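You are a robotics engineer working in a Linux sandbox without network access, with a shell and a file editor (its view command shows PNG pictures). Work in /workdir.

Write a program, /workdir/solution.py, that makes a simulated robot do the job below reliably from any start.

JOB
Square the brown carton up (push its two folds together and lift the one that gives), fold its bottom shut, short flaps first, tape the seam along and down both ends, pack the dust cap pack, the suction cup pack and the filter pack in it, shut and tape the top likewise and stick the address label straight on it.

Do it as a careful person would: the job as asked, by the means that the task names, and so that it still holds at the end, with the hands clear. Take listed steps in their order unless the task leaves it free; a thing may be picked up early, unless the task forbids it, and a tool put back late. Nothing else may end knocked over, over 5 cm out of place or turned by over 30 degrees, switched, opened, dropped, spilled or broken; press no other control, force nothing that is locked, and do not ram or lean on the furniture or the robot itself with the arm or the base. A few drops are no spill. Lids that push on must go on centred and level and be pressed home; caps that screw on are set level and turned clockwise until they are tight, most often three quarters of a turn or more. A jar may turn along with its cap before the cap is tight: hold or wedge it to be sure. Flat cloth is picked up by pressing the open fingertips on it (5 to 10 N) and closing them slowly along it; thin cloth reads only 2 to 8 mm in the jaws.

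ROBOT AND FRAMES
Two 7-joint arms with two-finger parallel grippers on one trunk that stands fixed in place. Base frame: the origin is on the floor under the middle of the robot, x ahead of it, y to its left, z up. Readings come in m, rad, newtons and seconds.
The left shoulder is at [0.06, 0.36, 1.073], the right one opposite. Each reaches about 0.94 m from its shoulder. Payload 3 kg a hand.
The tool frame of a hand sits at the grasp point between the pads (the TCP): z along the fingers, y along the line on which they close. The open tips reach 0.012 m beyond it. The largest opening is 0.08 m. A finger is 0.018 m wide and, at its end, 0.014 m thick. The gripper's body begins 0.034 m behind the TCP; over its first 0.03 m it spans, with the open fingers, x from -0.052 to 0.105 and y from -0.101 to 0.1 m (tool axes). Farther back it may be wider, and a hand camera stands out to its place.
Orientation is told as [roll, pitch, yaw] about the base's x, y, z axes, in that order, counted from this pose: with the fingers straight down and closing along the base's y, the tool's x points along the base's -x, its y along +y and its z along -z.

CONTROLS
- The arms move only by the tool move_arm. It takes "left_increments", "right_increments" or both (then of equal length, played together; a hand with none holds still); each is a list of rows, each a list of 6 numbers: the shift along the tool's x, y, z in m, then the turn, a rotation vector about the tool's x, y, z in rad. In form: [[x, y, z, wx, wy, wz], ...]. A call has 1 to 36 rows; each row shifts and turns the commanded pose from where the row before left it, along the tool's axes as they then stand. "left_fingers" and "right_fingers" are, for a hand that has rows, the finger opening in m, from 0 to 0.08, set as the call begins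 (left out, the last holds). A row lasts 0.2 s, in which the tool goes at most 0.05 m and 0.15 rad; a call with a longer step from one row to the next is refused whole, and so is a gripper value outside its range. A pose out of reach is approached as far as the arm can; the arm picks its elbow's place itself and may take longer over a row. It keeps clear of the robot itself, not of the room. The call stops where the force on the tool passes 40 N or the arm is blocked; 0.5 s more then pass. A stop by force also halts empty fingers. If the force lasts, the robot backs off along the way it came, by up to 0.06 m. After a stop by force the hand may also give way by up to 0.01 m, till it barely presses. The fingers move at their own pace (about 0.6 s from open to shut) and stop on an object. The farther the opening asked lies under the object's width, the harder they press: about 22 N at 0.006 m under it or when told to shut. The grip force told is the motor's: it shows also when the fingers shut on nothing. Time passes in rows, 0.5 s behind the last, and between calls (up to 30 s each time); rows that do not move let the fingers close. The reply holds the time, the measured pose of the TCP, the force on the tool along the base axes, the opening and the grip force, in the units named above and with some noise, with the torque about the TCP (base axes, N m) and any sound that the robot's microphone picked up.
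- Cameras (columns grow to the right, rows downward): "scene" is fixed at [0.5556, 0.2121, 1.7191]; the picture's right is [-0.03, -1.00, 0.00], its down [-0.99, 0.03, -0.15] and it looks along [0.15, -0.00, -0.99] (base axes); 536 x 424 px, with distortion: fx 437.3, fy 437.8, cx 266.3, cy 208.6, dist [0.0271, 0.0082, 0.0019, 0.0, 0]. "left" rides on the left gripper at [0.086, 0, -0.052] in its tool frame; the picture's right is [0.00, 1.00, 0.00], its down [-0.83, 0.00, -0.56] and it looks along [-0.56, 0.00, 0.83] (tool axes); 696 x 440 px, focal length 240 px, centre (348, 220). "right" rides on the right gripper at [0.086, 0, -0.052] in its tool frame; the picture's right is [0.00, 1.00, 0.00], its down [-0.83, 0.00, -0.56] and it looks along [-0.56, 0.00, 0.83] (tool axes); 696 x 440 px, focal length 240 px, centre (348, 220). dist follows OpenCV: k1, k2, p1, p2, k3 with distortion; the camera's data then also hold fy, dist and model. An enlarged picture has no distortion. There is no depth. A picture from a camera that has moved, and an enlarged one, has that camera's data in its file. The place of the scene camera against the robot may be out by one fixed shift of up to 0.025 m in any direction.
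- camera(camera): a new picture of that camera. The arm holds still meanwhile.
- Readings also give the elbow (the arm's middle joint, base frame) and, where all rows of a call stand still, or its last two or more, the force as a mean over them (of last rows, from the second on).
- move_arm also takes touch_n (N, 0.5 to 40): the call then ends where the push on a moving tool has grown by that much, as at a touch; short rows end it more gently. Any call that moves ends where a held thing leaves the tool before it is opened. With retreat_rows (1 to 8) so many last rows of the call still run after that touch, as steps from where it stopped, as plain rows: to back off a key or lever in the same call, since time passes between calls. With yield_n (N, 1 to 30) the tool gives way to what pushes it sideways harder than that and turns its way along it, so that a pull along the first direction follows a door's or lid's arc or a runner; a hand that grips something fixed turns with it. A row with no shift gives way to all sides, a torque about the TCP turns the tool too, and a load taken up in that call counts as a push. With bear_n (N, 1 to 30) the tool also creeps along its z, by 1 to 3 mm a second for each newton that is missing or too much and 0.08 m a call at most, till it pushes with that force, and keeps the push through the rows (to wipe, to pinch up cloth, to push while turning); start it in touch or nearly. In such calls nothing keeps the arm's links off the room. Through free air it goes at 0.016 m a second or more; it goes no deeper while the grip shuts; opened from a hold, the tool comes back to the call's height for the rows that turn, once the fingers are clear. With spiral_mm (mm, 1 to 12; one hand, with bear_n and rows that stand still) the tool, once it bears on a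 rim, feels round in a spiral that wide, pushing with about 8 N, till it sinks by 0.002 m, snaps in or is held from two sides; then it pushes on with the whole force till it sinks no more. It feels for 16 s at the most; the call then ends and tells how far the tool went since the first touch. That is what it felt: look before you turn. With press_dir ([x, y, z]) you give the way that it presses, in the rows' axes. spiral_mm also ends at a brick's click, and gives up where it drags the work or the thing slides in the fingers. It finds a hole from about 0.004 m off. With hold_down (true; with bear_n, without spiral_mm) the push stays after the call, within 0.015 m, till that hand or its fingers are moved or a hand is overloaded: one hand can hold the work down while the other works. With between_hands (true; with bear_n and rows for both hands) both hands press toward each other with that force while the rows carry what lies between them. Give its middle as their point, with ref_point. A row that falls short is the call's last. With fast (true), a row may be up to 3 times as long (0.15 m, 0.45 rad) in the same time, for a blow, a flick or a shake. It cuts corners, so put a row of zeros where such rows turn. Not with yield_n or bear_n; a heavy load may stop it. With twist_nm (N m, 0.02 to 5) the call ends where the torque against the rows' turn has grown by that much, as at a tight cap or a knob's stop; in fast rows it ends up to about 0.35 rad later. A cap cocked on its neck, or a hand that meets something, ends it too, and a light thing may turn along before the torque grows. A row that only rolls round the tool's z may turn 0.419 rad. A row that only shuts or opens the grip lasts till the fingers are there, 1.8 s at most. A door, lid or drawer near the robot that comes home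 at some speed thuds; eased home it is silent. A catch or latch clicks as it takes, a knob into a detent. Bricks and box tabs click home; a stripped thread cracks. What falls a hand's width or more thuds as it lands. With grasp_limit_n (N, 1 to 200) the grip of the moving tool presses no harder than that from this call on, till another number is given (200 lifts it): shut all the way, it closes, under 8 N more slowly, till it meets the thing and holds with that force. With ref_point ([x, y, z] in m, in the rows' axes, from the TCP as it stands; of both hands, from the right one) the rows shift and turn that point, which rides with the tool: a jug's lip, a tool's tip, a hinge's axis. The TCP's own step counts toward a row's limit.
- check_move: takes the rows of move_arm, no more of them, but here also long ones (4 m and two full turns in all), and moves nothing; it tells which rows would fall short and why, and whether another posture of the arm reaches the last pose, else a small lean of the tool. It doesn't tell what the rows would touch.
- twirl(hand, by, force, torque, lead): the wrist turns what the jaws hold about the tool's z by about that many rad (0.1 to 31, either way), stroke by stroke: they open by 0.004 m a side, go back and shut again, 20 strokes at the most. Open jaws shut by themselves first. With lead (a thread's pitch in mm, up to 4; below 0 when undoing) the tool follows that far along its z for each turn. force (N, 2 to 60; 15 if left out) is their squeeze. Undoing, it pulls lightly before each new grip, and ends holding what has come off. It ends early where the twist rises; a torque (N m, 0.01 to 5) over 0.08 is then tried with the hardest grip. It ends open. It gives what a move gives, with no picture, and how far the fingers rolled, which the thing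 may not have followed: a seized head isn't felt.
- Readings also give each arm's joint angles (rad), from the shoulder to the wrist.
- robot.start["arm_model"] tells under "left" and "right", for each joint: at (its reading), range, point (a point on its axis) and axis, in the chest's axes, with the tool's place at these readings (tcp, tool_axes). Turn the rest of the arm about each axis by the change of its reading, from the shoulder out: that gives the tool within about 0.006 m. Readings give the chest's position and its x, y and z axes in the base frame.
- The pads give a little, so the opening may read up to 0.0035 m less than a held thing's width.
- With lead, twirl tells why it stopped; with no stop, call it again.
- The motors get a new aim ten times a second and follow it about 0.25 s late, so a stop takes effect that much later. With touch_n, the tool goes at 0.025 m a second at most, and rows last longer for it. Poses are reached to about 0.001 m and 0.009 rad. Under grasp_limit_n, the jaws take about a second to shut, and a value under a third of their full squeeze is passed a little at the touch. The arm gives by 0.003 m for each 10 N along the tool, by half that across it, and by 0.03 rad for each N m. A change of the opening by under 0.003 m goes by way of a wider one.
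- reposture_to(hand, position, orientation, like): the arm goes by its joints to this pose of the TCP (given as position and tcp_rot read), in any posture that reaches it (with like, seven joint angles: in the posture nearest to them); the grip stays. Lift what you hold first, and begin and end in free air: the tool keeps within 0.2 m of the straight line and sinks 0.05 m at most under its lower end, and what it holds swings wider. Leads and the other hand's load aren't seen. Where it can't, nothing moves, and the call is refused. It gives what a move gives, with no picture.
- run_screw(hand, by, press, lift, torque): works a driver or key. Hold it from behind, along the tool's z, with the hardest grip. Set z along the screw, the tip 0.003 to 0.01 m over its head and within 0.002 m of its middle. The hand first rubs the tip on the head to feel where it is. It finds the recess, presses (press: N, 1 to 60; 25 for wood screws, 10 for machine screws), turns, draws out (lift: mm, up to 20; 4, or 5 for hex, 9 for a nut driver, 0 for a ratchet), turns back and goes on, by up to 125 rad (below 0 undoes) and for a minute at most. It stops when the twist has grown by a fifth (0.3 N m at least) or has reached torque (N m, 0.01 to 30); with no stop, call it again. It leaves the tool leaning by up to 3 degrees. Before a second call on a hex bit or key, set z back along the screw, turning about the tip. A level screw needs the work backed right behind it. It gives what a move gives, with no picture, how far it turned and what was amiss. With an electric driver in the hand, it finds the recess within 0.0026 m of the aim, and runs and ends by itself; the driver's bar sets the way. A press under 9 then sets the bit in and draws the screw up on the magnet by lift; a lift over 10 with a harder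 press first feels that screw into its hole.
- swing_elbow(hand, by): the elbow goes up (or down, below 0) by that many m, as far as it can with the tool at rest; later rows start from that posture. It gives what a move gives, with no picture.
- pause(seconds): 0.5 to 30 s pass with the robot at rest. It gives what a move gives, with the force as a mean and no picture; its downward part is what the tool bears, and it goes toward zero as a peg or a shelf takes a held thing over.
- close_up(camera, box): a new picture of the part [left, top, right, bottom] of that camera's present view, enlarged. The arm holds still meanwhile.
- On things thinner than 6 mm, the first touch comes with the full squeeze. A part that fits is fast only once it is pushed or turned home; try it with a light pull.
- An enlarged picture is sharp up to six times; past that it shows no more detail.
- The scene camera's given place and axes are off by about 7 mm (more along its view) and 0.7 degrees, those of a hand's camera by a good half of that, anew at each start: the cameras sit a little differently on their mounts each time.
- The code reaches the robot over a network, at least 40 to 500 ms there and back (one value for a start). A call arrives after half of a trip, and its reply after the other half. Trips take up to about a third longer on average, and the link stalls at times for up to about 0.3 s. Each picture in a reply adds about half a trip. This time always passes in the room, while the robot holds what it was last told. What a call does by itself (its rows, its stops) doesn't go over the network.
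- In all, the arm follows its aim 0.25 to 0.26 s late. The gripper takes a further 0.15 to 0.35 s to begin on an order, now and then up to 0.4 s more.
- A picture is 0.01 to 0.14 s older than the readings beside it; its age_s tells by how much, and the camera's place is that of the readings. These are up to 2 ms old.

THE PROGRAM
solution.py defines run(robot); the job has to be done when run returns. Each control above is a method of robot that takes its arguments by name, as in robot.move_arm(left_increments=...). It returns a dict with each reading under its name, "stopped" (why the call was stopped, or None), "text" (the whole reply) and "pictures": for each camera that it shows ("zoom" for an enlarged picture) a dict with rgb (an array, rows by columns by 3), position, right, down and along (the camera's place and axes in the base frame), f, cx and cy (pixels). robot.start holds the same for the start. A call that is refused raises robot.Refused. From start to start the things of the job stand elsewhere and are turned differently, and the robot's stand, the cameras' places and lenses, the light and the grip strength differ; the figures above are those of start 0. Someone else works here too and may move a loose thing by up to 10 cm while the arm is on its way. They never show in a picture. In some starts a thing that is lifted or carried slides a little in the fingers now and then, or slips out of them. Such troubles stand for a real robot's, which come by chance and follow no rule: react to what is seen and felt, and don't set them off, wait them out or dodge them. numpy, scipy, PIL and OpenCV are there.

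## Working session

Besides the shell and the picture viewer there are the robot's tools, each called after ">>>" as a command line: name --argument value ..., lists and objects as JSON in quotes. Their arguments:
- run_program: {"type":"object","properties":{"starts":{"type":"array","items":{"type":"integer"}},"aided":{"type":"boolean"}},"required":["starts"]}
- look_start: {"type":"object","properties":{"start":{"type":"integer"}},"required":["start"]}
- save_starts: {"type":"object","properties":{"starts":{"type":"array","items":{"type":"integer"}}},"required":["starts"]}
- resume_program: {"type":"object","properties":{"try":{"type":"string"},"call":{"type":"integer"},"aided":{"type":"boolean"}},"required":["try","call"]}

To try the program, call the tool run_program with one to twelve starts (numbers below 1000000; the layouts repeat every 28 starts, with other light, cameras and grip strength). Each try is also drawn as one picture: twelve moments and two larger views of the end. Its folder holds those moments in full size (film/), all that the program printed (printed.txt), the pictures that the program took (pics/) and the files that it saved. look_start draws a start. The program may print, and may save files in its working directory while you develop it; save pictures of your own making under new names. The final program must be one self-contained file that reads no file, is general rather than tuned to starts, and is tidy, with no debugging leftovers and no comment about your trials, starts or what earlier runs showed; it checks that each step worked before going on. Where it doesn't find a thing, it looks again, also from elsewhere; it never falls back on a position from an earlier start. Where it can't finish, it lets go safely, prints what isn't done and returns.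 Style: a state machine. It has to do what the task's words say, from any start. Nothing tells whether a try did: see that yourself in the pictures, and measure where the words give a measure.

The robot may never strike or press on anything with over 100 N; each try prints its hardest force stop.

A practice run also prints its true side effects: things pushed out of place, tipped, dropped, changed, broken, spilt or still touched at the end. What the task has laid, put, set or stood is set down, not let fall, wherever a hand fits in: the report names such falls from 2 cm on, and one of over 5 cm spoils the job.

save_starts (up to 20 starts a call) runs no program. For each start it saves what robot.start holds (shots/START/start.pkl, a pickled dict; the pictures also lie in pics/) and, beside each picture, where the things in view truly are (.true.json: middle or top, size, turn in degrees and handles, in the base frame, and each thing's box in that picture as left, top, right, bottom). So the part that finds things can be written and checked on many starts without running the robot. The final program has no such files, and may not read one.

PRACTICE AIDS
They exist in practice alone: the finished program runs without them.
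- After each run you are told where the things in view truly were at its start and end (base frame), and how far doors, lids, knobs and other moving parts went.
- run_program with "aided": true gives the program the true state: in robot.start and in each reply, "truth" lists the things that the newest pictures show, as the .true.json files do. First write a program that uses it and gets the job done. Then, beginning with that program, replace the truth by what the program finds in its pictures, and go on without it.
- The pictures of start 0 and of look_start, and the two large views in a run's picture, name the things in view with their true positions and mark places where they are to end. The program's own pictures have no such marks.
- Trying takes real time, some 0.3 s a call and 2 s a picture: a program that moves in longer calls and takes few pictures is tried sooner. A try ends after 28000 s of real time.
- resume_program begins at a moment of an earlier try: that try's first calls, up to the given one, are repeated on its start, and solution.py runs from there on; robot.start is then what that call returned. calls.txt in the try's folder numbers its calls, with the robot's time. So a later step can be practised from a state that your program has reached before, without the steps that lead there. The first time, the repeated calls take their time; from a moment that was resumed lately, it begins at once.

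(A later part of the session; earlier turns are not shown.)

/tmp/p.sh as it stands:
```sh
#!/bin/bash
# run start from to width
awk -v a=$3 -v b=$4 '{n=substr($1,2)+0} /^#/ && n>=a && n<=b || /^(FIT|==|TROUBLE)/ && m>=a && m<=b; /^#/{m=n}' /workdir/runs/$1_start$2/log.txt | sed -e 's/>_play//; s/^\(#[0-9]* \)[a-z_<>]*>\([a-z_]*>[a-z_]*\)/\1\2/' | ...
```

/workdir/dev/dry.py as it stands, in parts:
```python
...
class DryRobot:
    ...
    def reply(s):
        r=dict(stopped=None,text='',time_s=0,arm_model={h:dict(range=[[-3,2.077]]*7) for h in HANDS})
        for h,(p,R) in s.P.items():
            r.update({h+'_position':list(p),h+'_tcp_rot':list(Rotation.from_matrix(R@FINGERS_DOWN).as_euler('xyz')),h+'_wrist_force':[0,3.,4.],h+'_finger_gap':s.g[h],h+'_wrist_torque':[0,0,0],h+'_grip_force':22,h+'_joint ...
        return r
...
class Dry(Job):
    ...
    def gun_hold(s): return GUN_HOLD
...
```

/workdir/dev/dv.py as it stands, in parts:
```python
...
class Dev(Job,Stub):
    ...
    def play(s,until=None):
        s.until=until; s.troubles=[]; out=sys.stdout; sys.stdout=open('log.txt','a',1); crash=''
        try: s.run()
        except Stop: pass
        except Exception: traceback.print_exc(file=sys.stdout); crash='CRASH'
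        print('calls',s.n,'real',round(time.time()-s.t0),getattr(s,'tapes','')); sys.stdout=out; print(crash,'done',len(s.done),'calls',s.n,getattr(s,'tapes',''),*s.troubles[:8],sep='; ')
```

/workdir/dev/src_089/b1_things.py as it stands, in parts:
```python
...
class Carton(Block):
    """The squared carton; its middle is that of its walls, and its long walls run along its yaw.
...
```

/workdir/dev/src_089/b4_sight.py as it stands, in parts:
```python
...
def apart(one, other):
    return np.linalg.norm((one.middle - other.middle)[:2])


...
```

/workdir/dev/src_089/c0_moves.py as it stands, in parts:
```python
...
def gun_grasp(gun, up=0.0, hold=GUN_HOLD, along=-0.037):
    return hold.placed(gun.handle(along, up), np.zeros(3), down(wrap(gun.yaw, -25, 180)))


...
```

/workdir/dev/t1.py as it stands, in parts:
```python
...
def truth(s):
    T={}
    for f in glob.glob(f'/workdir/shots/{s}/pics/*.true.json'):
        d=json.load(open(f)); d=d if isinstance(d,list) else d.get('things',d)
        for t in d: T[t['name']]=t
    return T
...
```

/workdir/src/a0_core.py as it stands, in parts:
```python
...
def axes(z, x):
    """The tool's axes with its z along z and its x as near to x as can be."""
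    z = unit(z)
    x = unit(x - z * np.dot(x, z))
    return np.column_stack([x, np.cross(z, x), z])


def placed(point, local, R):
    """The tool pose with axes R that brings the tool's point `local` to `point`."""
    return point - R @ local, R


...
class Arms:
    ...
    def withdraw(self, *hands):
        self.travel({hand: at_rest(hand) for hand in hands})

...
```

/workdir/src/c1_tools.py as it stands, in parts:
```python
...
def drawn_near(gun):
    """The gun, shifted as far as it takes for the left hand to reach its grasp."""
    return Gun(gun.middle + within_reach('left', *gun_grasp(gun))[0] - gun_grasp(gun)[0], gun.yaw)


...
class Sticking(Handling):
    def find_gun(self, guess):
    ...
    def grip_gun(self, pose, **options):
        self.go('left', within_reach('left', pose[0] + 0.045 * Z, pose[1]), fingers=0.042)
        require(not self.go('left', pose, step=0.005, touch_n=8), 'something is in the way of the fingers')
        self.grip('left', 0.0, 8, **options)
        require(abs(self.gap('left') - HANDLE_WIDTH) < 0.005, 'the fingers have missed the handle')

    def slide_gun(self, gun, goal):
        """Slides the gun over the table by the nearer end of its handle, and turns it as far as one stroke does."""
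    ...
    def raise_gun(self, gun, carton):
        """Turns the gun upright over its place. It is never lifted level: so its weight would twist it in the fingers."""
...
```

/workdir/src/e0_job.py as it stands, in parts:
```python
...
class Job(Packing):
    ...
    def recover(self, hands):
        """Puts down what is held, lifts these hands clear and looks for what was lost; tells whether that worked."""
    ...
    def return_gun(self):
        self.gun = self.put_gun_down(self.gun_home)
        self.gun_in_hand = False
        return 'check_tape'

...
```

```bash
cd /workdir; for d in runs/08*; do s=${d##*start}; echo -n "$((s%28)) "; grep -m1 "gun_in" $d/log.txt | cut -d' ' -f5-9 | cut -c1-24; echo; done 2>/dev/null | grep . | sort -n -u | tr '\n' ';'; echo; for r in 089_start48 089_start0 089_start5; do grep -m5 "raise_gun\|tape>lay_tape" runs/$r/joints.txt | cut -c1-75; done
```

```text
0 1 [0.753 0.599] -3.4 [0.;1 1 [0.784 0.605] -5.9 [0.;2 1 [0.766 0.657] -15.1 [0;3 1 [0.738 0.665] 3.7 [0.5;4 1 [0.735 0.621] -11.0 [0;5 1 [0.807 0.701] -6.5 [0.;6 1 [0.749 0.616] -14.6 [0;7 1 [0.725 0.608] -11.1 [0;8 1 [0.801 0.678] -4.9 [0.;9 1 [0.759 0.67 ] -13.8;10 1 [0.725 0.65 ] -2.3;11 1 [0.734 0.62 ] -11.3;12 1 [0.73  0.622] -11.3;13 1 [0.73  0.601] -0.5;14 1 [0.746 0.669] -26.9 [0;15 1 [0.733 0.62 ] -11.4;16 1 [0.751 0.666] -27.2 [0;17 1 [0.721 0.642] -1.4 [0.;18 1 [0.735 0.621] -11.0 [0;19 1 [0.747 0.65 ] -21.9;20 1 [0.718 0.615] -2.7 [0.;23 1 [0.745 0.645] -19.4 [0;
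#170 fetch_gun>raise_gun l -0.13 0.74 -0.08 1.68 -0.73 0.97 0.35 1.25 r 0.4
#171 fetch_gun>raise_gun l -0.8 0.19 0.24 1.96 1.22 1.43 -0.01 1.37 r 0.44 
#172 fetch_gun>raise_gun l -0.86 0.26 0.25 2.06 1.61 1.74 0.66 1.36 r 0.44 
#174 tape>lay_tape l -0.48 -0.07 0.99 2.95 2.53 1.56 -0.55 1.39 r 0.44 0.95
#175 tape>lay_tape l -0.52 -0.04 0.96 2.92 2.45 1.55 -0.57 1.39 r 0.44 0.95
#178 fetch_gun>raise_gun l -0.15 0.82 -0.01 1.54 -0.75 1.04 0.33 1.23 r 0.4
#179 fetch_gun>raise_gun l -0.89 0.21 0.36 1.95 1.19 1.38 -0.03 1.37 r 0.44
#180 fetch_gun>raise_gun l -1.02 0.28 0.44 2.06 1.59 1.68 0.66 1.36 r 0.44 
#182 tape>lay_tape l -0.68 -0.0 1.15 2.91 2.48 1.55 -0.59 1.39 r 0.44 0.98 
#183 tape>lay_tape l -0.71 0.04 1.12 2.88 2.4 1.52 -0.61 1.39 r 0.44 0.98 0
#216 fetch_gun>raise_gun l -0.18 0.89 -0.16 1.45 -0.7 0.87 0.08 1.21 r 0.37
#217 fetch_gun>raise_gun l -0.95 0.35 0.55 1.8 1.09 1.29 -0.01 1.35 r 0.37 
#218 fetch_gun>raise_gun l -1.06 0.4 0.65 1.95 1.59 1.51 0.67 1.34 r 0.37 1
#220 tape>lay_tape l -1.31 -0.37 1.92 2.76 2.7 1.67 -0.31 1.36 r 0.37 1.06 
#221 tape>lay_tape l -1.36 -0.41 1.92 2.74 2.68 1.7 -0.29 1.35 r 0.37 1.06 
```

```bash
cd /workdir; cat > dev/gun2.py <<'E'
from drop import *
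class G2(Drop):
    def take(s):
        s.gun=s.find_gun(s.gun); s.gun_home=s.gun_home or s.gun
        if apart(s.gun,drawn_near(s.gun))>.006: s.gun=s.slide_gun(s.gun,drawn_near(s.gun))
        s.grip_gun(gun_grasp(s.gun)); s.gun_in_hand=True; s.raise_gun(s.gun,s.carton); return s.gun_hold()
    def gp(s,along,up,lean,across=0.): C=s.carton; return GUN_HOLD.placed(C.at(along,across,.0505+up),ROLLER,rot(C.across,lean)@axes(-C.across,Z))
    def st(s): t=s.truth.get('red tape gun',{}); return '(%.2f %.2f) y%d t%d'%(*t['centre'][:2],t['yaw'],t['tilt'])
    def begin(s):
        s.play(until='align_carton'); s.until=None; s.out=sys.stdout; sys.stdout=open('log.txt','a',1); s.res=[]
        s.carton=Carton(s.spot,32,UPENDED_SHUT); s.withdraw('right')
    def test(s,cycles):
        s.begin(); res=s.res; rng=np.random.default_rng(int(s.spot[0]*1e6))
        try:
            h=s.take(); s.go('left',s.gp(.22,.03,-10,.24),s.gp(0,.05,-10,.18),s.gp(-.15,.04,-25),s.gp(-.145,-TAIL,-42),turn=.1)
            res.append('%.0f %s'%(h.angle,np.round(s.reply['left_joint angles'],1)))
            s.go('left',s.gp(-.15,.06,-25),s.gp(.15,.06,30),s.gp(.22,.08,0,.24),slack=.03); s.return_gun(); s.gun=s.find_gun(s.gun); res.append(s.st())
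            for c in cycles:
                s.drop=(c,round(rng.uniform(0.05,.95),2)); d=s.drop; n0=s.n
                try: s.take(); s.go('left',s.gp(.22,.08,0,.24),slack=.03); s.return_gun()
                except Trouble as e:
                    if s.drop: res.append('EARLY #%d %s'%(s.n,str(e)[:40]))
                    s.drop=None; s.truth['red tape gun']['tilt']=-1
                    ok=s.recover(['left']); res.append('%s%s #%d %s %s'%(d[0][0],d[1],s.n,'' if ok else 'BAD',s.st()))
                    if s.truth['red tape gun']['tilt'] not in range(0,10) or not ok: break
        except Exception as e: traceback.print_exc(file=sys.stdout); res.append('END '+str(e)[:50])
        sys.stdout=s.out; print(*res,sep='; ')
E
cat > solution.py <<'E'
import sys; sys.path.insert(0,'/workdir/dev')
from gun2 import *
def run(robot): G2(robot).test(['raise_gun','put_gun_down']*3)
E
cd /tmp; python3 /workdir/dev/dry.py 2 13
```

```text
2; calls; 381; square_carton/r clear 0.012
{'square_carton': (np.float64(0.023), 54), 'fold_short': (np.float64(0.019), 90), 'fold_left': (np.float64(0.005), 97), 'make_room': (np.float64(0.005), 198), 'stick_label': (np.float64(0.022), 363)}
13; calls; 380
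{'square_carton': (np.float64(0.023), 64), 'fold_short': (np.float64(0.019), 100), 'fold_left': (np.float64(0.005), 107), 'make_room': (np.float64(0.005), 208), 'stick_label': (np.float64(0.022), 362)}
```

>>> run_program --starts '[0,2,3,5,13,16,48,43]' --aided true

```text
start 0: the program ran to its end; ended at 210 s after 94 calls; force stops 0; side effects: none; picture: runs/090_start0/film.png
truly, at the start (base frame, m): brown carton middle [0.686, 0.379, 0.742], turned -57.0 degrees; dust cap pack middle [0.656, 0.03, 0.76], turned -29.0 degrees; brown carton inside top [0.65, 0.356, 0.818], turned -57.0 degrees; suction cup pack middle [0.898, 0.153, 0.758], turned -148.0 degrees; filter pack middle [0.612, -0.077, 0.756], turned 0.0 degrees; address label middle [0.841, -0.001, 0.815], turned -83.0 degrees; brown carton left bottom flap middle [0.598, 0.364, 0.748], turned to 0.0 degrees (shut 90.0, open 0.0); brown carton front bottom flap middle [0.613, 0.332, 0.742], turned to 0.0 degrees (shut 90.0, open 0.0); brown carton left wall middle [0.667, 0.409, 0.748], turned to 2.0 degrees (shut 90.0, open 0.0); brown carton right bottom flap middle [0.718, 0.179, 0.744], turned to -0.0 degrees (shut 90.0, open 0.0); brown carton back bottom flap middle [0.695, 0.206, 0.751], turned to 0.0 degrees (shut 90.0, open 0.0); brown carton left top flap middle [0.736, 0.454, 0.748], turned to 0.0 degrees (shut 90.0, open 0.0)
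truly, at the end (base frame, m): brown carton middle [0.686, 0.379, 0.742], turned -57.0 degrees; dust cap pack middle [0.656, 0.03, 0.76], turned -29.0 degrees; brown carton inside top [0.65, 0.356, 0.818], turned -57.0 degrees; suction cup pack middle [0.898, 0.153, 0.758], turned -148.0 degrees; filter pack middle [0.612, -0.077, 0.756], turned 0.0 degrees; address label middle [0.841, -0.001, 0.815], turned -83.0 degrees; brown carton left wall middle [0.667, 0.409, 0.748], turned to 2.0 degrees (shut 90.0, open 0.0); brown carton left bottom flap middle [0.598, 0.364, 0.748], turned to 0.0 degrees (shut 90.0, open 0.0); brown carton left top flap middle [0.736, 0.454, 0.748], turned to 0.0 degrees (shut 90.0, open 0.0); brown carton front bottom flap middle [0.613, 0.332, 0.742], turned to 0.0 degrees (shut 90.0, open 0.0)
truly, parts that move: brown carton left bottom flap turns from 90 (shut) to 0 (open) degrees: 0 at the start, 0 to 0 on the way, 0 at the end; brown carton front bottom flap turns from 90 (shut) to 0 (open) degrees: 0 at the start, 0 to 0 on the way, 0 at the end; brown carton left wall turns from 90 (shut) to 0 (open) degrees: 2 at the start, 2 to 2 on the way, 2 at the end; brown carton right bottom flap turns from 90 (shut) to 0 (open) degrees: -0 at the start, -0 to -0 on the way, -0 at the end; brown carton back bottom flap turns from 90 (shut) to 0 (open) degrees: 0 at the start, 0 to 0 on the way, 0 at the end; brown carton left top flap turns from 90 (shut) to 0 (open) degrees: 0 at the start, 0 to 0 on the way, 0 at the end; brown carton front top flap turns from 90 (shut) to 0 (open) degrees: 0 at the start, 0 to 0 on the way, 0 at the end; brown carton back wall turns from 90 (shut) to 0 (open) degrees: 178 at the start, 178 to 178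 on the way, 178 at the end
; done; 0; calls; 13; 
-11 [-1.6  0.   2.1  2.9  2.5  1.5 -0.6]; (0.75 0.60) y-3 t0; r0.37 #66  (0.75 0.60) y-4 t0; p0.33 #94  (0.86 0.67) y27 t90

start 2: the program ran to its end; ended at 280 s after 114 calls; force stops 0; side effects: none; picture: runs/090_start2/film.png
truly, at the start (base frame, m): dust cap pack middle [0.684, -0.187, 0.76], turned 113.0 degrees; brown carton inside top [0.7, 0.363, 0.818], turned -80.0 degrees; suction cup pack middle [0.667, 0.03, 0.758], turned -175.0 degrees; filter pack middle [0.711, -0.08, 0.756], turned -21.0 degrees; address label middle [0.866, -0.019, 0.815], turned -71.0 degrees; brown carton left bottom flap middle [0.654, 0.391, 0.748], turned to 0.0 degrees (shut 90.0, open 0.0); brown carton front bottom flap middle [0.656, 0.355, 0.742], turned to 0.0 degrees (shut 90.0, open 0.0); brown carton left wall middle [0.735, 0.404, 0.748], turned to 2.0 degrees (shut 90.0, open 0.0); brown carton back bottom flap middle [0.681, 0.208, 0.751], turned to 0.0 degrees (shut 90.0, open 0.0); brown carton left top flap middle [0.817, 0.418, 0.748], turned to 0.0 degrees (shut 90.0, open 0.0); brown carton back wall middle [0.767, 0.222, 0.751], turned to 178.0 degrees (shut 90.0, open 0.0); brown carton front top flap middle [0.826, 0.384, 0.742], turned to 0.0 degrees (shut 90.0, open 0.0); brown carton right wall middle [0.772, 0.187, 0.744], turned to 2.0 degrees (shut 90.0, open 0.0); red tape gun middle [0.767, 0.662, 0.769], turned -19.0 degrees; brown carton back top flap middle [0.852, 0.237, 0.751], turned to 0.0 degrees (shut 90.0, open 0.0)
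truly, at the end (base frame, m): dust cap pack middle [0.684, -0.187, 0.76], turned 113.0 degrees; brown carton inside top [0.7, 0.363, 0.819], turned -80.0 degrees; suction cup pack middle [0.667, 0.03, 0.758], turned -175.0 degrees; filter pack middle [0.711, -0.08, 0.756], turned -21.0 degrees; address label middle [0.866, -0.019, 0.815], turned -71.0 degrees; brown carton left bottom flap middle [0.654, 0.391, 0.748], turned to 0.0 degrees (shut 90.0, open 0.0); red tape gun middle [0.826, 0.535, 0.792], turned 100.0 degrees; brown carton front bottom flap middle [0.656, 0.355, 0.742], turned to 0.1 degrees (shut 90.0, open 0.0); brown carton left wall middle [0.735, 0.404, 0.748], turned to 2.0 degrees (shut 90.0, open 0.0)
truly, parts that move: brown carton left bottom flap turns from 90 (shut) to 0 (open) degrees: 0 at the start, 0 to 0 on the way, 0 at the end; brown carton front bottom flap turns from 90 (shut) to 0 (open) degrees: 0 at the start, 0 to 0.1 on the way, 0.1 at the end; brown carton left wall turns from 90 (shut) to 0 (open) degrees: 2 at the start, 2 to 2 on the way, 2 at the end; brown carton back bottom flap turns from 90 (shut) to 0 (open) degrees: 0 at the start, 0 to 0 on the way, 0 at the end; brown carton left top flap turns from 90 (shut) to 0 (open) degrees: 0 at the start, 0 to 0.6 on the way, 0.6 at the end; brown carton back wall turns from 90 (shut) to 0 (open) degrees: 178 at the start, 178 to 178 on the way, 178 at the end; brown carton front top flap turns from 90 (shut) to 0 (open) degrees: 0 at the start, -0.2 to 0 on the way, -0.2 at the end; brown carton right wall turns from 90 (shut) to 0 (open) degrees: 2 at the start, 2 to 2 on the way, 2 at the end
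; done; 0; calls; 13; 
-12 [-1.7  0.   2.2  2.9  2.5  1.5 -0.6]; (0.77 0.66) y-19 t0; r0.82 #66  (0.77 0.66) y-20 t0; p0.84 #114  (0.83 0.54) y100 t90

start 3: the program ran to its end; ended at 76 s after 33 calls; force stops 0; side effects: tape gun is still touched; picture: runs/090_start3/film.png
truly, at the start (base frame, m): dust cap pack middle [0.608, 0.06, 0.76], turned -164.0 degrees; brown carton inside top [0.712, 0.36, 0.818], turned -91.0 degrees; suction cup pack middle [0.726, 0.033, 0.758], turned -123.0 degrees; filter pack middle [0.616, -0.065, 0.756], turned -125.0 degrees; address label middle [0.833, -0.049, 0.815], turned -90.0 degrees; label feeder middle [0.859, -0.049, 0.777], turned -90.0 degrees; brown carton front bottom flap middle [0.667, 0.361, 0.742], turned to 0.0 degrees (shut 90.0, open 0.0); brown carton left bottom flap middle [0.672, 0.396, 0.748], turned to 0.0 degrees (shut 90.0, open 0.0); brown carton back bottom flap middle [0.665, 0.211, 0.751], turned to 0.0 degrees (shut 90.0, open 0.0); brown carton right bottom flap middle [0.669, 0.176, 0.744], turned to -0.0 degrees (shut 90.0, open 0.0); brown carton left wall middle [0.754, 0.395, 0.748], turned to 2.0 degrees (shut 90.0, open 0.0); brown carton back wall middle [0.752, 0.21, 0.751], turned to 178.0 degrees (shut 90.0, open 0.0); brown carton right wall middle [0.751, 0.174, 0.744], turned to 2.0 degrees (shut 90.0, open 0.0)
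truly, at the end (base frame, m): dust cap pack middle [0.608, 0.06, 0.76], turned -164.0 degrees; brown carton inside top [0.712, 0.36, 0.818], turned -91.0 degrees; suction cup pack middle [0.726, 0.033, 0.758], turned -123.0 degrees; filter pack middle [0.616, -0.065, 0.756], turned -125.0 degrees; address label middle [0.833, -0.049, 0.815], turned -90.0 degrees; red tape gun middle [0.692, 0.575, 1.137], turned 68.0 degrees
truly, parts that move: brown carton front bottom flap turns from 90 (shut) to 0 (open) degrees: 0 at the start, 0 to 0 on the way, 0 at the end; brown carton left bottom flap turns from 90 (shut) to 0 (open) degrees: 0 at the start, 0 to 0 on the way, 0 at the end; brown carton back bottom flap turns from 90 (shut) to 0 (open) degrees: 0 at the start, 0 to 0 on the way, 0 at the end; brown carton right bottom flap turns from 90 (shut) to 0 (open) degrees: -0 at the start, -0 to -0 on the way, -0 at the end; brown carton left wall turns from 90 (shut) to 0 (open) degrees: 2 at the start, 2 to 2 on the way, 2 at the end; brown carton back wall turns from 90 (shut) to 0 (open) degrees: 178 at the start, 178 to 178 on the way, 178 at the end; brown carton right wall turns from 90 (shut) to 0 (open) degrees: 2 at the start, 2 to 2 on the way, 2 at the end; brown carton left top flap turns from 90 (shut) to 0 (open) degrees: 0 at the start, 0 to 0 on the way, 0 at the end
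; done; 0; calls; 16; 
-12 [-1.8  0.   2.3  2.9  2.5  1.5 -0.6]; END a pose was out of reach

start 5: the program ran to its end; ended at 58 s after 32 calls; force stops 0; side effects: none; picture: runs/090_start5/film.png
truly, at the start (base frame, m): dust cap pack middle [0.695, 0.039, 0.76], turned 131.0 degrees; brown carton inside top [0.7, 0.398, 0.818], turned -107.0 degrees; suction cup pack middle [0.91, 0.203, 0.758], turned 164.0 degrees; filter pack middle [0.803, -0.082, 0.756], turned 179.0 degrees; address label middle [0.898, 0.046, 0.815], turned -69.0 degrees; brown carton right wall middle [0.685, 0.208, 0.744], turned to 2.0 degrees (shut 90.0, open 0.0); brown carton right bottom flap middle [0.606, 0.233, 0.744], turned to -0.0 degrees (shut 90.0, open 0.0); brown carton right top flap middle [0.763, 0.184, 0.744], turned to -0.0 degrees (shut 90.0, open 0.0); brown carton back wall middle [0.695, 0.242, 0.751], turned to 178.0 degrees (shut 90.0, open 0.0); brown carton back bottom flap middle [0.613, 0.268, 0.751], turned to 0.0 degrees (shut 90.0, open 0.0); brown carton back top flap middle [0.778, 0.216, 0.751], turned to 0.0 degrees (shut 90.0, open 0.0); brown carton front bottom flap middle [0.658, 0.411, 0.742], turned to 0.0 degrees (shut 90.0, open 0.0); brown carton left bottom flap middle [0.672, 0.443, 0.748], turned to 0.0 degrees (shut 90.0, open 0.0); label feeder middle [0.922, 0.055, 0.777], turned -69.0 degrees
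truly, at the end (base frame, m): brown carton middle [0.74, 0.385, 0.742], turned -107.0 degrees; dust cap pack middle [0.695, 0.039, 0.76], turned 131.0 degrees; brown carton inside top [0.7, 0.398, 0.818], turned -107.0 degrees; suction cup pack middle [0.91, 0.203, 0.758], turned 164.0 degrees; filter pack middle [0.803, -0.082, 0.756], turned 179.0 degrees; address label middle [0.898, 0.046, 0.815], turned -69.0 degrees; red tape gun middle [0.867, 0.528, 0.769], turned 58.0 degrees; brown carton left bottom flap middle [0.672, 0.443, 0.748], turned to 0.0 degrees (shut 90.0, open 0.0); brown carton left wall middle [0.75, 0.418, 0.748], turned to 2.0 degrees (shut 90.0, open 0.0); brown carton front bottom flap middle [0.658, 0.411, 0.742], turned to 0.0 degrees (shut 90.0, open 0.0); brown carton left top flap middle [0.829, 0.394, 0.748], turned to 0.1 degrees (shut 90.0, open 0.0); brown carton front top flap middle [0.822, 0.359, 0.742], turned to 0.0 degrees (shut 90.0, open 0.0); brown carton back bottom flap middle [0.613, 0.268, 0.751], turned to 0.0 degrees (shut 90.0, open 0.0); brown carton back wall middle [0.695, 0.242, 0.751], turned to 178.0 degrees (shut 90.0, open 0.0)
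truly, parts that move: brown carton right wall turns from 90 (shut) to 0 (open) degrees: 2 at the start, 2 to 2 on the way, 2 at the end; brown carton right bottom flap turns from 90 (shut) to 0 (open) degrees: -0 at the start, -0 to -0 on the way, -0 at the end; brown carton right top flap turns from 90 (shut) to 0 (open) degrees: -0 at the start, -0 to -0 on the way, -0 at the end; brown carton back wall turns from 90 (shut) to 0 (open) degrees: 178 at the start, 178 to 178 on the way, 178 at the end; brown carton back bottom flap turns from 90 (shut) to 0 (open) degrees: 0 at the start, 0 to 0 on the way, 0 at the end; brown carton back top flap turns from 90 (shut) to 0 (open) degrees: 0 at the start, 0 to 0 on the way, 0 at the end; brown carton front bottom flap turns from 90 (shut) to 0 (open) degrees: 0 at the start, 0 to 0 on the way, 0 at the end; brown carton left bottom flap turns from 90 (shut) to 0 (open) degrees: 0 at the start, 0 to 0 on the way, 0 at the end
; done; 0; calls; 13; 
END stopped in row 28 (left hand): the held thing left

start 13: the program ran to its end; ended at 186 s after 84 calls; force stops 0; side effects: none; picture: runs/090_start13/film.png
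truly, at the start (base frame, m): brown carton middle [0.738, 0.356, 0.742], turned -98.0 degrees; dust cap pack middle [0.628, 0.002, 0.76], turned -165.0 degrees; brown carton inside top [0.696, 0.361, 0.818], turned -98.0 degrees; suction cup pack middle [0.733, 0.04, 0.758], turned -101.0 degrees; filter pack middle [0.676, -0.101, 0.756], turned 52.0 degrees; address label middle [0.866, 0.0, 0.815], turned -97.0 degrees; brown carton left bottom flap middle [0.661, 0.402, 0.748], turned to 0.0 degrees (shut 90.0, open 0.0); brown carton front bottom flap middle [0.652, 0.368, 0.742], turned to 0.0 degrees (shut 90.0, open 0.0); brown carton left wall middle [0.743, 0.39, 0.748], turned to 2.0 degrees (shut 90.0, open 0.0); brown carton back bottom flap middle [0.631, 0.219, 0.751], turned to 0.0 degrees (shut 90.0, open 0.0); label feeder middle [0.891, -0.003, 0.777], turned -97.0 degrees; brown carton right bottom flap middle [0.63, 0.184, 0.744], turned to -0.0 degrees (shut 90.0, open 0.0); red tape gun middle [0.728, 0.599, 0.769], turned 0.0 degrees; brown carton back wall middle [0.717, 0.207, 0.751], turned to 178.0 degrees (shut 90.0, open 0.0); brown carton left top flap middle [0.824, 0.379, 0.748], turned to 0.0 degrees (shut 90.0, open 0.0); brown carton right wall middle [0.712, 0.172, 0.744], turned to 2.0 degrees (shut 90.0, open 0.0)
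truly, at the end (base frame, m): brown carton middle [0.738, 0.356, 0.742], turned -98.0 degrees; dust cap pack middle [0.628, 0.002, 0.76], turned -165.0 degrees; brown carton inside top [0.696, 0.361, 0.818], turned -98.0 degrees; suction cup pack middle [0.733, 0.04, 0.758], turned -101.0 degrees; filter pack middle [0.676, -0.101, 0.756], turned 52.0 degrees; address label middle [0.866, 0.0, 0.815], turned -97.0 degrees; brown carton left bottom flap middle [0.661, 0.402, 0.748], turned to 0.0 degrees (shut 90.0, open 0.0); red tape gun middle [0.794, 0.595, 0.791], turned 85.0 degrees; brown carton front bottom flap middle [0.652, 0.368, 0.742], turned to 0.0 degrees (shut 90.0, open 0.0); brown carton left wall middle [0.743, 0.39, 0.748], turned to 2.0 degrees (shut 90.0, open 0.0)
truly, parts that move: brown carton left bottom flap turns from 90 (shut) to 0 (open) degrees: 0 at the start, 0 to 0 on the way, 0 at the end; brown carton front bottom flap turns from 90 (shut) to 0 (open) degrees: 0 at the start, 0 to 0 on the way, 0 at the end; brown carton left wall turns from 90 (shut) to 0 (open) degrees: 2 at the start, 2 to 2 on the way, 2 at the end; brown carton back bottom flap turns from 90 (shut) to 0 (open) degrees: 0 at the start, 0 to 0 on the way, 0 at the end; brown carton right bottom flap turns from 90 (shut) to 0 (open) degrees: -0 at the start, -0 to -0 on the way, -0 at the end; brown carton back wall turns from 90 (shut) to 0 (open) degrees: 178 at the start, 178 to 178 on the way, 178 at the end; brown carton left top flap turns from 90 (shut) to 0 (open) degrees: 0 at the start, 0 to 0 on the way, 0 at the end; brown carton right wall turns from 90 (shut) to 0 (open) degrees: 2 at the start, 2 to 2 on the way, 2 at the end
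; done; 0; calls; 13; 
-12 [-1.6 -0.   2.1  2.9  2.5  1.5 -0.6]; (0.73 0.60) y0 t0; r0.05 #56  (0.73 0.58) y3 t0; p0.44 #84  (0.79 0.59) y85 t90

start 16: the program ran to its end; ended at 279 s after 130 calls; force stops 0; side effects: tape gun is still touched; picture: runs/090_start16/film.png
truly, at the start (base frame, m): dust cap pack middle [0.708, -0.02, 0.76], turned -30.0 degrees; brown carton inside top [0.742, 0.341, 0.818], turned -128.0 degrees; suction cup pack middle [0.85, -0.11, 0.758], turned 35.0 degrees; filter pack middle [0.634, -0.13, 0.756], turned 29.0 degrees; address label middle [0.851, 0.021, 0.815], turned -89.0 degrees; brown carton back bottom flap middle [0.615, 0.249, 0.751], turned to 0.0 degrees (shut 90.0, open 0.0); brown carton back wall middle [0.684, 0.196, 0.751], turned to 178.0 degrees (shut 90.0, open 0.0); brown carton right wall middle [0.662, 0.168, 0.744], turned to 2.0 degrees (shut 90.0, open 0.0); brown carton front bottom flap middle [0.707, 0.368, 0.742], turned to 0.0 degrees (shut 90.0, open 0.0); brown carton left bottom flap middle [0.732, 0.393, 0.748], turned to 0.0 degrees (shut 90.0, open 0.0); brown carton back top flap middle [0.752, 0.144, 0.751], turned to 0.0 degrees (shut 90.0, open 0.0); brown carton right top flap middle [0.728, 0.118, 0.744], turned to -0.0 degrees (shut 90.0, open 0.0); brown carton left wall middle [0.797, 0.343, 0.748], turned to 2.0 degrees (shut 90.0, open 0.0)
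truly, at the end (base frame, m): brown carton middle [0.775, 0.315, 0.742], turned -128.0 degrees; dust cap pack middle [0.708, -0.02, 0.76], turned -30.0 degrees; brown carton inside top [0.742, 0.341, 0.818], turned -128.0 degrees; suction cup pack middle [0.85, -0.11, 0.758], turned 35.0 degrees; filter pack middle [0.634, -0.13, 0.756], turned 29.0 degrees; address label middle [0.851, 0.021, 0.815], turned -89.0 degrees; red tape gun middle [0.907, 0.587, 0.769], turned 68.0 degrees; brown carton left wall middle [0.797, 0.343, 0.748], turned to 2.0 degrees (shut 90.0, open 0.0); brown carton left bottom flap middle [0.732, 0.393, 0.748], turned to 0.0 degrees (shut 90.0, open 0.0); brown carton left top flap middle [0.862, 0.292, 0.748], turned to 0.0 degrees (shut 90.0, open 0.0); brown carton front bottom flap middle [0.707, 0.368, 0.742], turned to 0.0 degrees (shut 90.0, open 0.0); brown carton front top flap middle [0.844, 0.262, 0.742], turned to 0.0 degrees (shut 90.0, open 0.0); carton leaflet middle [1.095, 0.327, 0.873], turned -85.0 degrees; brown carton back wall middle [0.684, 0.196, 0.751], turned to 178.0 degrees (shut 90.0, open 0.0); brown carton back bottom flap middle [0.615, 0.249, 0.751], turned to 0.0 degrees (shut 90.0, open 0.0); brown carton back top flap middle [0.752, 0.144, 0.751], turned to 0.0 degrees (shut 90.0, open 0.0)
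truly, parts that move: brown carton back bottom flap turns from 90 (shut) to 0 (open) degrees: 0 at the start, 0 to 0 on the way, 0 at the end; brown carton back wall turns from 90 (shut) to 0 (open) degrees: 178 at the start, 178 to 178 on the way, 178 at the end; brown carton right wall turns from 90 (shut) to 0 (open) degrees: 2 at the start, 2 to 2 on the way, 2 at the end; brown carton front bottom flap turns from 90 (shut) to 0 (open) degrees: 0 at the start, 0 to 0 on the way, 0 at the end; brown carton left bottom flap turns from 90 (shut) to 0 (open) degrees: 0 at the start, 0 to 0 on the way, 0 at the end; brown carton back top flap turns from 90 (shut) to 0 (open) degrees: 0 at the start, 0 to 0 on the way, 0 at the end; brown carton right top flap turns from 90 (shut) to 0 (open) degrees: -0 at the start, -0 to -0 on the way, -0 at the end; brown carton left wall turns from 90 (shut) to 0 (open) degrees: 2 at the start, 2 to 2 on the way, 2 at the end
; done; 0; calls; 13; 
-13 [-1.7  0.   2.2  2.9  2.5  1.5 -0.6]; (0.75 0.66) y-26 t0; r0.85 #66  (0.75 0.66) y-26 t0; p0.5 #130 BAD (0.91 0.59) y68 t0

start 48: the program ran to its end; ended at 328 s after 152 calls; force stops 0; side effects: none; picture: runs/090_start48/film.png
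truly, at the start (base frame, m): dust cap pack middle [0.563, 0.02, 0.76], turned -89.0 degrees; brown carton inside top [0.715, 0.388, 0.818], turned -103.0 degrees; suction cup pack middle [0.667, -0.102, 0.758], turned 172.0 degrees; filter pack middle [0.668, -0.005, 0.756], turned 79.0 degrees; address label middle [0.841, -0.066, 0.815], turned -100.0 degrees; label feeder middle [0.866, -0.071, 0.777], turned -100.0 degrees; brown carton back bottom flap middle [0.638, 0.251, 0.751], turned to 0.0 degrees (shut 90.0, open 0.0); brown carton front bottom flap middle [0.671, 0.398, 0.742], turned to 0.0 degrees (shut 90.0, open 0.0); brown carton left bottom flap middle [0.683, 0.431, 0.748], turned to 0.0 degrees (shut 90.0, open 0.0); brown carton right bottom flap middle [0.635, 0.216, 0.744], turned to -0.0 degrees (shut 90.0, open 0.0); brown carton back wall middle [0.723, 0.232, 0.751], turned to 178.0 degrees (shut 90.0, open 0.0); brown carton left wall middle [0.763, 0.413, 0.748], turned to 2.0 degrees (shut 90.0, open 0.0); brown carton right wall middle [0.715, 0.198, 0.744], turned to 2.0 degrees (shut 90.0, open 0.0); brown carton right top flap middle [0.795, 0.18, 0.744], turned to -0.0 degrees (shut 90.0, open 0.0)
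truly, at the end (base frame, m): brown carton middle [0.756, 0.379, 0.742], turned -103.0 degrees; dust cap pack middle [0.563, 0.02, 0.76], turned -89.0 degrees; brown carton inside top [0.715, 0.388, 0.818], turned -103.0 degrees; suction cup pack middle [0.667, -0.102, 0.758], turned 172.0 degrees; filter pack middle [0.668, -0.005, 0.756], turned 79.0 degrees; address label middle [0.841, -0.066, 0.815], turned -100.0 degrees; brown carton left bottom flap middle [0.683, 0.431, 0.748], turned to 0.0 degrees (shut 90.0, open 0.0); brown carton front bottom flap middle [0.671, 0.398, 0.742], turned to -0.0 degrees (shut 90.0, open 0.0); red tape gun middle [0.782, 0.672, 0.789], turned 35.0 degrees
truly, parts that move: brown carton back bottom flap turns from 90 (shut) to 0 (open) degrees: 0 at the start, 0 to 0 on the way, 0 at the end; brown carton front bottom flap turns from 90 (shut) to 0 (open) degrees: 0 at the start, 0 to 0 on the way, -0 at the end; brown carton left bottom flap turns from 90 (shut) to 0 (open) degrees: 0 at the start, 0 to 0 on the way, 0 at the end; brown carton right bottom flap turns from 90 (shut) to 0 (open) degrees: -0 at the start, -0 to -0 on the way, -0 at the end; brown carton back wall turns from 90 (shut) to 0 (open) degrees: 178 at the start, 178 to 178 on the way, 178 at the end; brown carton left wall turns from 90 (shut) to 0 (open) degrees: 2 at the start, 2 to 2 on the way, 2 at the end; brown carton right wall turns from 90 (shut) to 0 (open) degrees: 2 at the start, 2 to 2 on the way, 2 at the end; brown carton right top flap turns from 90 (shut) to 0 (open) degrees: -0 at the start, -0 to -0 on the way, -0 at the end
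; done; 0; calls; 13; 
-11 [-1.7  0.   2.2  2.9  2.5  1.5 -0.6]; (0.72 0.61) y-2 t0; r0.9 #66  (0.72 0.61) y-2 t0; EARLY #74 stopped in row 1 (left hand): the held t; p0.88 #94  (0.72 0.61) y-2 t0; r0.5 #124  (0.72 0.61) y-2 t0; p0.26 #152  (0.78 0.67) y35 t90

start 43: the program ran to its end; ended at 204 s after 86 calls; force stops 0; side effects: none; picture: runs/090_start43/film.png
truly, at the start (base frame, m): dust cap pack middle [0.624, 0.045, 0.76], turned 63.0 degrees; brown carton inside top [0.678, 0.38, 0.818], turned -90.0 degrees; suction cup pack middle [0.772, 0.07, 0.758], turned -77.0 degrees; filter pack middle [0.597, -0.084, 0.756], turned 128.0 degrees; address label middle [0.855, -0.005, 0.815], turned -90.0 degrees; brown carton left bottom flap middle [0.638, 0.415, 0.748], turned to 0.0 degrees (shut 90.0, open 0.0); brown carton front bottom flap middle [0.634, 0.38, 0.742], turned to 0.0 degrees (shut 90.0, open 0.0); brown carton right bottom flap middle [0.638, 0.195, 0.744], turned to -0.0 degrees (shut 90.0, open 0.0); brown carton back bottom flap middle [0.634, 0.23, 0.751], turned to 0.0 degrees (shut 90.0, open 0.0); brown carton right wall middle [0.72, 0.195, 0.744], turned to 2.0 degrees (shut 90.0, open 0.0); label feeder middle [0.881, -0.005, 0.777], turned -90.0 degrees; brown carton back wall middle [0.72, 0.23, 0.751], turned to 178.0 degrees (shut 90.0, open 0.0); brown carton left wall middle [0.72, 0.415, 0.748], turned to 2.0 degrees (shut 90.0, open 0.0); brown carton back top flap middle [0.806, 0.23, 0.751], turned to 0.0 degrees (shut 90.0, open 0.0)
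truly, at the end (base frame, m): brown carton middle [0.72, 0.38, 0.742], turned -90.0 degrees; dust cap pack middle [0.624, 0.045, 0.76], turned 63.0 degrees; brown carton inside top [0.678, 0.38, 0.818], turned -90.0 degrees; suction cup pack middle [0.772, 0.07, 0.758], turned -77.0 degrees; filter pack middle [0.597, -0.084, 0.756], turned 128.0 degrees; address label middle [0.855, -0.005, 0.815], turned -90.0 degrees; brown carton left bottom flap middle [0.638, 0.415, 0.748], turned to 0.0 degrees (shut 90.0, open 0.0); red tape gun middle [0.747, 0.645, 0.789], turned 39.0 degrees; brown carton front bottom flap middle [0.634, 0.38, 0.742], turned to 0.0 degrees (shut 90.0, open 0.0); brown carton left wall middle [0.72, 0.415, 0.748], turned to 2.0 degrees (shut 90.0, open 0.0)
truly, parts that move: brown carton left bottom flap turns from 90 (shut) to 0 (open) degrees: 0 at the start, 0 to 0 on the way, 0 at the end; brown carton front bottom flap turns from 90 (shut) to 0 (open) degrees: 0 at the start, 0 to 0 on the way, 0 at the end; brown carton right bottom flap turns from 90 (shut) to 0 (open) degrees: -0 at the start, -0 to -0 on the way, -0 at the end; brown carton back bottom flap turns from 90 (shut) to 0 (open) degrees: 0 at the start, 0 to 0 on the way, 0 at the end; brown carton right wall turns from 90 (shut) to 0 (open) degrees: 2 at the start, 2 to 2 on the way, 2 at the end; brown carton back wall turns from 90 (shut) to 0 (open) degrees: 178 at the start, 178 to 178 on the way, 178 at the end; brown carton left wall turns from 90 (shut) to 0 (open) degrees: 2 at the start, 2 to 2 on the way, 2 at the end; brown carton back top flap turns from 90 (shut) to 0 (open) degrees: 0 at the start, 0 to 0 on the way, 0 at the end
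; done; 0; calls; 13; 
-12 [-1.6  0.   2.1  2.9  2.5  1.5 -0.6]; (0.73 0.62) y-11 t0; r0.79 #58  (0.73 0.62) y-11 t0; p0.46 #86  (0.75 0.65) y39 t90
```

```bash
cd /workdir; /tmp/p.sh 090 5 22 32 170; echo; /tmp/p.sh 090 48 70 75 170; echo; /tmp/p.sh 090 3 24 33 200 | head -5; sed -n '20,33p' runs/090_start3/joints.txt | cut -c1-75; echo; /tmp/p.sh 090 16 84 104 200
```

```text
#22 slide_gun L(279 465 -90) F(1.0 -0.1 3.0) g21.7
#23 slide_gun>grip L(279 465 -91) F(0.0 0.1 0.4) g41.9
#24 slide_gun L(279 465 -40) F(0.5 -0.4 0.0) g41.9
#25 look>travel L(321 419 136) F(0.1 0.5 -0.3) g80.3
#26 look>reposture reposture_to
#27 track>look camera
FIT #27 gun_in  1 [0.773 0.692] -10.8 [0.68] cpu 0.2 guess [-0. -1. -0.] up False tilt 0 err [-0.2  0.6 -0.8]
#28 grip_gun L(331 418 -44) F(1.4 -0.5 -0.7) g41.9
#29 grip_gun touch=8 L(329 418 -91) F(-0.0 0.1 -0.4) g41.9
#30 grip_gun>grip L(329 418 -91) F(0.1 0.6 0.4) g21.9
#31 raise_gun L(426 259 -64) F(-0.1 -0.4 0.4) g21.9 T0.27
#32 raise_gun L(504 370 79) F(-0.1 -0.3 3.6) g0.2 T0.00 STOP stopped in row 28 (left hand): the held thing left the tool; the comma

#70 grip_gun L(265 313 -44) F(0.3 -0.2 0.5) g42.1
#71 grip_gun touch=8 L(265 315 -92) F(-0.0 -0.6 0.0) g42.1
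#72 grip_gun>grip L(265 315 -92) F(-0.0 0.4 0.1) g22.0
#73 raise_gun L(383 172 -65) F(1.0 -0.6 5.1) g0.0 T0.00
#74 raise_gun L(384 173 -65) F(-0.6 0.4 4.7) g0.0 T0.01 STOP stopped in row 1 (left hand): the held thing left the tool; the comman
#75 recover>let_go pause

#24 raise_gun L(443 220 -65) F(-0.4 1.4 0.2) g22.0 T0.27
#25 raise_gun L(493 375 29) F(0.1 -0.6 0.8) g22.0 T0.15
#26 raise_gun L(425 343 -47) F(1.2 -0.9 -1.3) g22.0 T-0.03
#27 gun_hold camera L(425 343 -47) F(1.2 -0.9 -1.3) g22.0 T-0.03
FIT #27 handle_in [ 0.8 -0.   1.4] -12.3  true [ 0.5 -1.   1.2] -12.3
#20 find_gun>track>look l -0.58 0.78 0.27 1.29 -0.26 1.31 -0.21 1.24 r -0.0
#21 grip_gun l -0.57 0.92 0.23 1.32 -0.27 1.14 -0.19 1.2 r -0.09 -0.5 -0.01
#22 grip_gun l -0.55 1.01 0.22 1.26 -0.28 1.1 -0.18 1.17 r -0.09 -0.5 -0.01
#23 grip_gun>grip l -0.55 1.01 0.21 1.26 -0.28 1.11 -0.18 1.17 r -0.09 -0.5
#24 raise_gun l -0.2 0.86 -0.06 1.45 -0.68 1.08 0.32 1.22 r -0.09 -0.5 -0.0
#25 raise_gun l -1.24 1.1 0.9 1.35 0.54 1.2 0.25 1.17 r -0.09 -0.5 -0.01 2.
#26 raise_gun l -1.17 1.36 0.92 1.01 0.82 1.5 0.95 1.09 r -0.09 -0.5 -0.01 
#27 gun_hold l -1.17 1.36 0.92 1.01 0.82 1.5 0.95 1.09 r -0.09 -0.5 -0.01 2
#28  l -1.78 0.05 2.29 2.91 2.5 1.5 -0.6 1.39 r -0.09 -0.5 -0.01 2.49 -0.0 
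#29  l -2.62 -0.64 1.83 2.05 2.18 2.2 1.05 1.31 r -0.09 -0.49 -0.01 2.49 -0
#30 return_gun>put_gun_down l -2.86 -1.18 1.73 1.72 2.86 2.4 1.5 1.18 r -0.
#31 return_gun>put_gun_down l -2.85 -1.17 1.73 1.73 2.86 2.39 1.49 1.18 r -
#32 return_gun>put_gun_down l -2.86 -1.18 1.73 1.72 2.86 2.39 1.49 1.18 r -
#33 return_gun>put_gun_down l -2.86 -1.18 1.73 1.72 2.86 2.39 1.49 1.18 r -

#84 let_go>ease L(106 369 237) F(0.3 0.1 0.2) g12.1
#85 ease>reposture reposture_to
== #85 right_fallen_gun t=190 real=108
#86 overview>travel L(127 249 216) F(0.4 -0.0 0.7) g79.5
#87 search>overview camera
FIT #87 gun_in  1 [0.902 0.587] 62.2 [0.51] cpu 1.9 guess [201.  11.  62.] up False tilt 0 err [-5.   1.  -4.8]
FIT #87 gun_in  1 [0.821 0.45 ] -126.7 [0.21] cpu 1.9 guess [ 120. -126. -127.] up True tilt 0 err [ -86.4 -136.   -13.7]
#88 look>travel L(310 199 138) F(-0.7 -0.4 1.0) g79.5
#89 look>reposture reposture_to
#90 track>look camera
FIT #90 gun_in  1 [0.906 0.588] 67.6 [0.64] cpu 0.2 guess [4. 1. 5.] up False tilt 0 err [-0.6  2.3  0.6]
#91 slide_gun_to>slide_gun L(333 130 41) F(0.6 -1.1 -0.3) g79.5
#92 slide_gun>grip_gun L(333 130 -46) F(0.6 0.1 -0.4) g41.5
#93 slide_gun>grip_gun touch=8 L(349 123 -64) F(-0.4 0.5 0.5) g41.5 REACH (row 6: the arm is stretched; short by 0.004 m and 0.0 rad)
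#94 slide_gun>grip_gun touch=8 L(348 123 -65) F(-0.1 0.2 0.2) g41.5 REACH (row 1: the arm is stretched; short by 0.004 m and 0.0 rad)
#95 slide_gun>grip_gun touch=8 L(347 122 -65) F(0.2 1.3 1.6) g41.5 REACH (row 1: the arm is stretched; short by 0.005 m and 0.0 rad)
#96 slide_gun>grip_gun touch=8 L(348 120 -66) F(-1.2 -0.6 4.0) g41.5 REACH (row 2: the arm is stretched; short by 0.005 m and 0.0 rad)
TROUBLE #96 right_fallen_gun a pose was out of reach
#97 recover>let_go L(335 128 -22) F(-1.0 -0.7 -0.7) g53.5
#98 withdraw>travel L(104 371 238) F(0.5 -0.9 0.1) g53.5
#99 let_go>ease L(104 371 238) F(-0.1 -0.0 0.0) g53.5
#100 ease>reposture reposture_to
== #100 right_fallen_gun t=217 real=125
#101 overview>travel L(127 251 215) F(-0.1 0.3 0.0) g79.4
#102 search>overview camera
FIT #102 gun_in  1 [0.902 0.587] 63.0 [0.53] cpu 2.0 guess [202.  12.  63.] up False tilt 0 err [-4.5  1.4 -5. ]
FIT #102 gun_in  1 [0.822 0.451] -127.0 [0.22] cpu 1.9 guess [ 121. -125. -127.] up True tilt 0 err [ -85.2 -135.4  -15. ]
#103 look>travel L(311 197 138) F(-0.5 0.1 0.8) g79.4
#104 look>reposture reposture_to
```

```bash
cd /workdir; for s in 0 2 13 48 43; do echo $s; grep "gun_in.*tilt 90" runs/090_start$s/log.txt | head -4 | cut -c1-130; done; cat dev/s1.py
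```

```text
0
FIT #87 gun_in  1 [0.761 0.615] -156.4 [0.15] cpu 1.9 guess [  61.   36. -156.] up False tilt 90 err [-95.2 -54.2  -3.4]
FIT #87 gun_in  1 [0.717 0.623] -149.6 [0.19] cpu 1.9 guess [  17.   44. -150.] up True tilt 90 err [-139.3  -46.3    3.4]
FIT #89 gun_in  1 [0.887 0.274] 161.5 [0.1] cpu 2.2 guess [ 187. -304.  162.] up False tilt 90 err [  31.1 -394.6  -45.5]
FIT #89 gun_in  1 [0.518 0.312] -94.6 [0.1] cpu 2.0 guess [-182. -266.  -95.] up True tilt 90 err [-337.8 -356.7   58.4]
2
FIT #87 gun_in  1 [0.812 0.532] 93.9 [0.41] cpu 1.9 guess [115. -44.  94.] up False tilt 90 err [-13.7  -2.7  -6.1]
FIT #87 gun_in  1 [0.824 0.374] -105.2 [0.25] cpu 1.9 guess [ 127. -201. -105.] up True tilt 90 err [  -1.7 -160.6  -25.2]
FIT #89 gun_in  1 [0.832 0.538] 90.5 [0.19] cpu 2.1 guess [134. -38.  90.] up False tilt 90 err [ 5.6  3.  -9.5]
FIT #89 gun_in  1 [0.871 0.54 ] 90.5 [0.2] cpu 1.9 guess [173. -36.  91.] up True tilt 90 err [44.5  4.9 -9.5]
13
FIT #77 gun_in  1 [0.771 0.601] 85.4 [0.28] cpu 2.0 guess [70. 25. 85.] up False tilt 90 err [-23.    5.6   0.4]
FIT #77 gun_in  1 [0.757 0.438] -107.1 [0.27] cpu 2.0 guess [  57. -138. -107.] up True tilt 90 err [ -36.6 -157.3  -12.1]
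FIT #79 gun_in  1 [0.862 0.285] 153.2 [0.12] cpu 2.1 guess [ 162. -291.  153.] up False tilt 90 err [  68.2 -309.7   68.2]
FIT #79 gun_in  1 [0.856 0.348] -44.7 [0.1] cpu 2.0 guess [ 155. -228.  -45.] up True tilt 90 err [  61.8 -247.    50.3]
48
FIT #145 gun_in  1 [0.752 0.688] 37.0 [0.18] cpu 1.9 guess [ 55. 111.  37.] up False tilt 90 err [-29.7  15.7   2. ]
FIT #145 gun_in  1 [0.778 0.661] 37.0 [0.27] cpu 1.8 guess [81. 85. 37.] up True tilt 90 err [ -4.1 -11.    2. ]
FIT #147 gun_in  1 [0.876 0.303] 160.6 [0.11] cpu 2.1 guess [ 179. -273.  161.] up False tilt 90 err [  94.  -368.9  -54.4]
FIT #147 gun_in  1 [0.86  0.351] 158.7 [0.12] cpu 1.9 guess [ 164. -225.  159.] up True tilt 90 err [  78.5 -320.5  -56.3]
43
FIT #79 gun_in  1 [0.763 0.653] 27.5 [0.16] cpu 2.0 guess [62. 77. 28.] up False tilt 90 err [ 15.6   8.1 -11.5]
FIT #79 gun_in  1 [0.749 0.633] 39.8 [0.25] cpu 1.9 guess [48. 57. 40.] up True tilt 90 err [  1.9 -12.3   0.8]
FIT #81 gun_in  1 [0.897 0.253] 155.6 [0.11] cpu 2.1 guess [ 197. -323.  156.] up False tilt 90 err [ 150.5 -391.6  -63.4]
FIT #81 gun_in  1 [0.52  0.291] -97.2 [0.09] cpu 2.0 guess [-180. -285.  -97.] up True tilt 90 err [-226.5 -354.1   43.8]
import sys; sys.path.insert(0,'/workdir/dev')
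from dm import *
vs=[vw(*a.split('/')[:1],int(a.split('/')[1])) for a in sys.argv[3:]]
sheet([v.rgb for v in vs],int(sys.argv[1]),int(sys.argv[2]),[v.name for v in vs])
```

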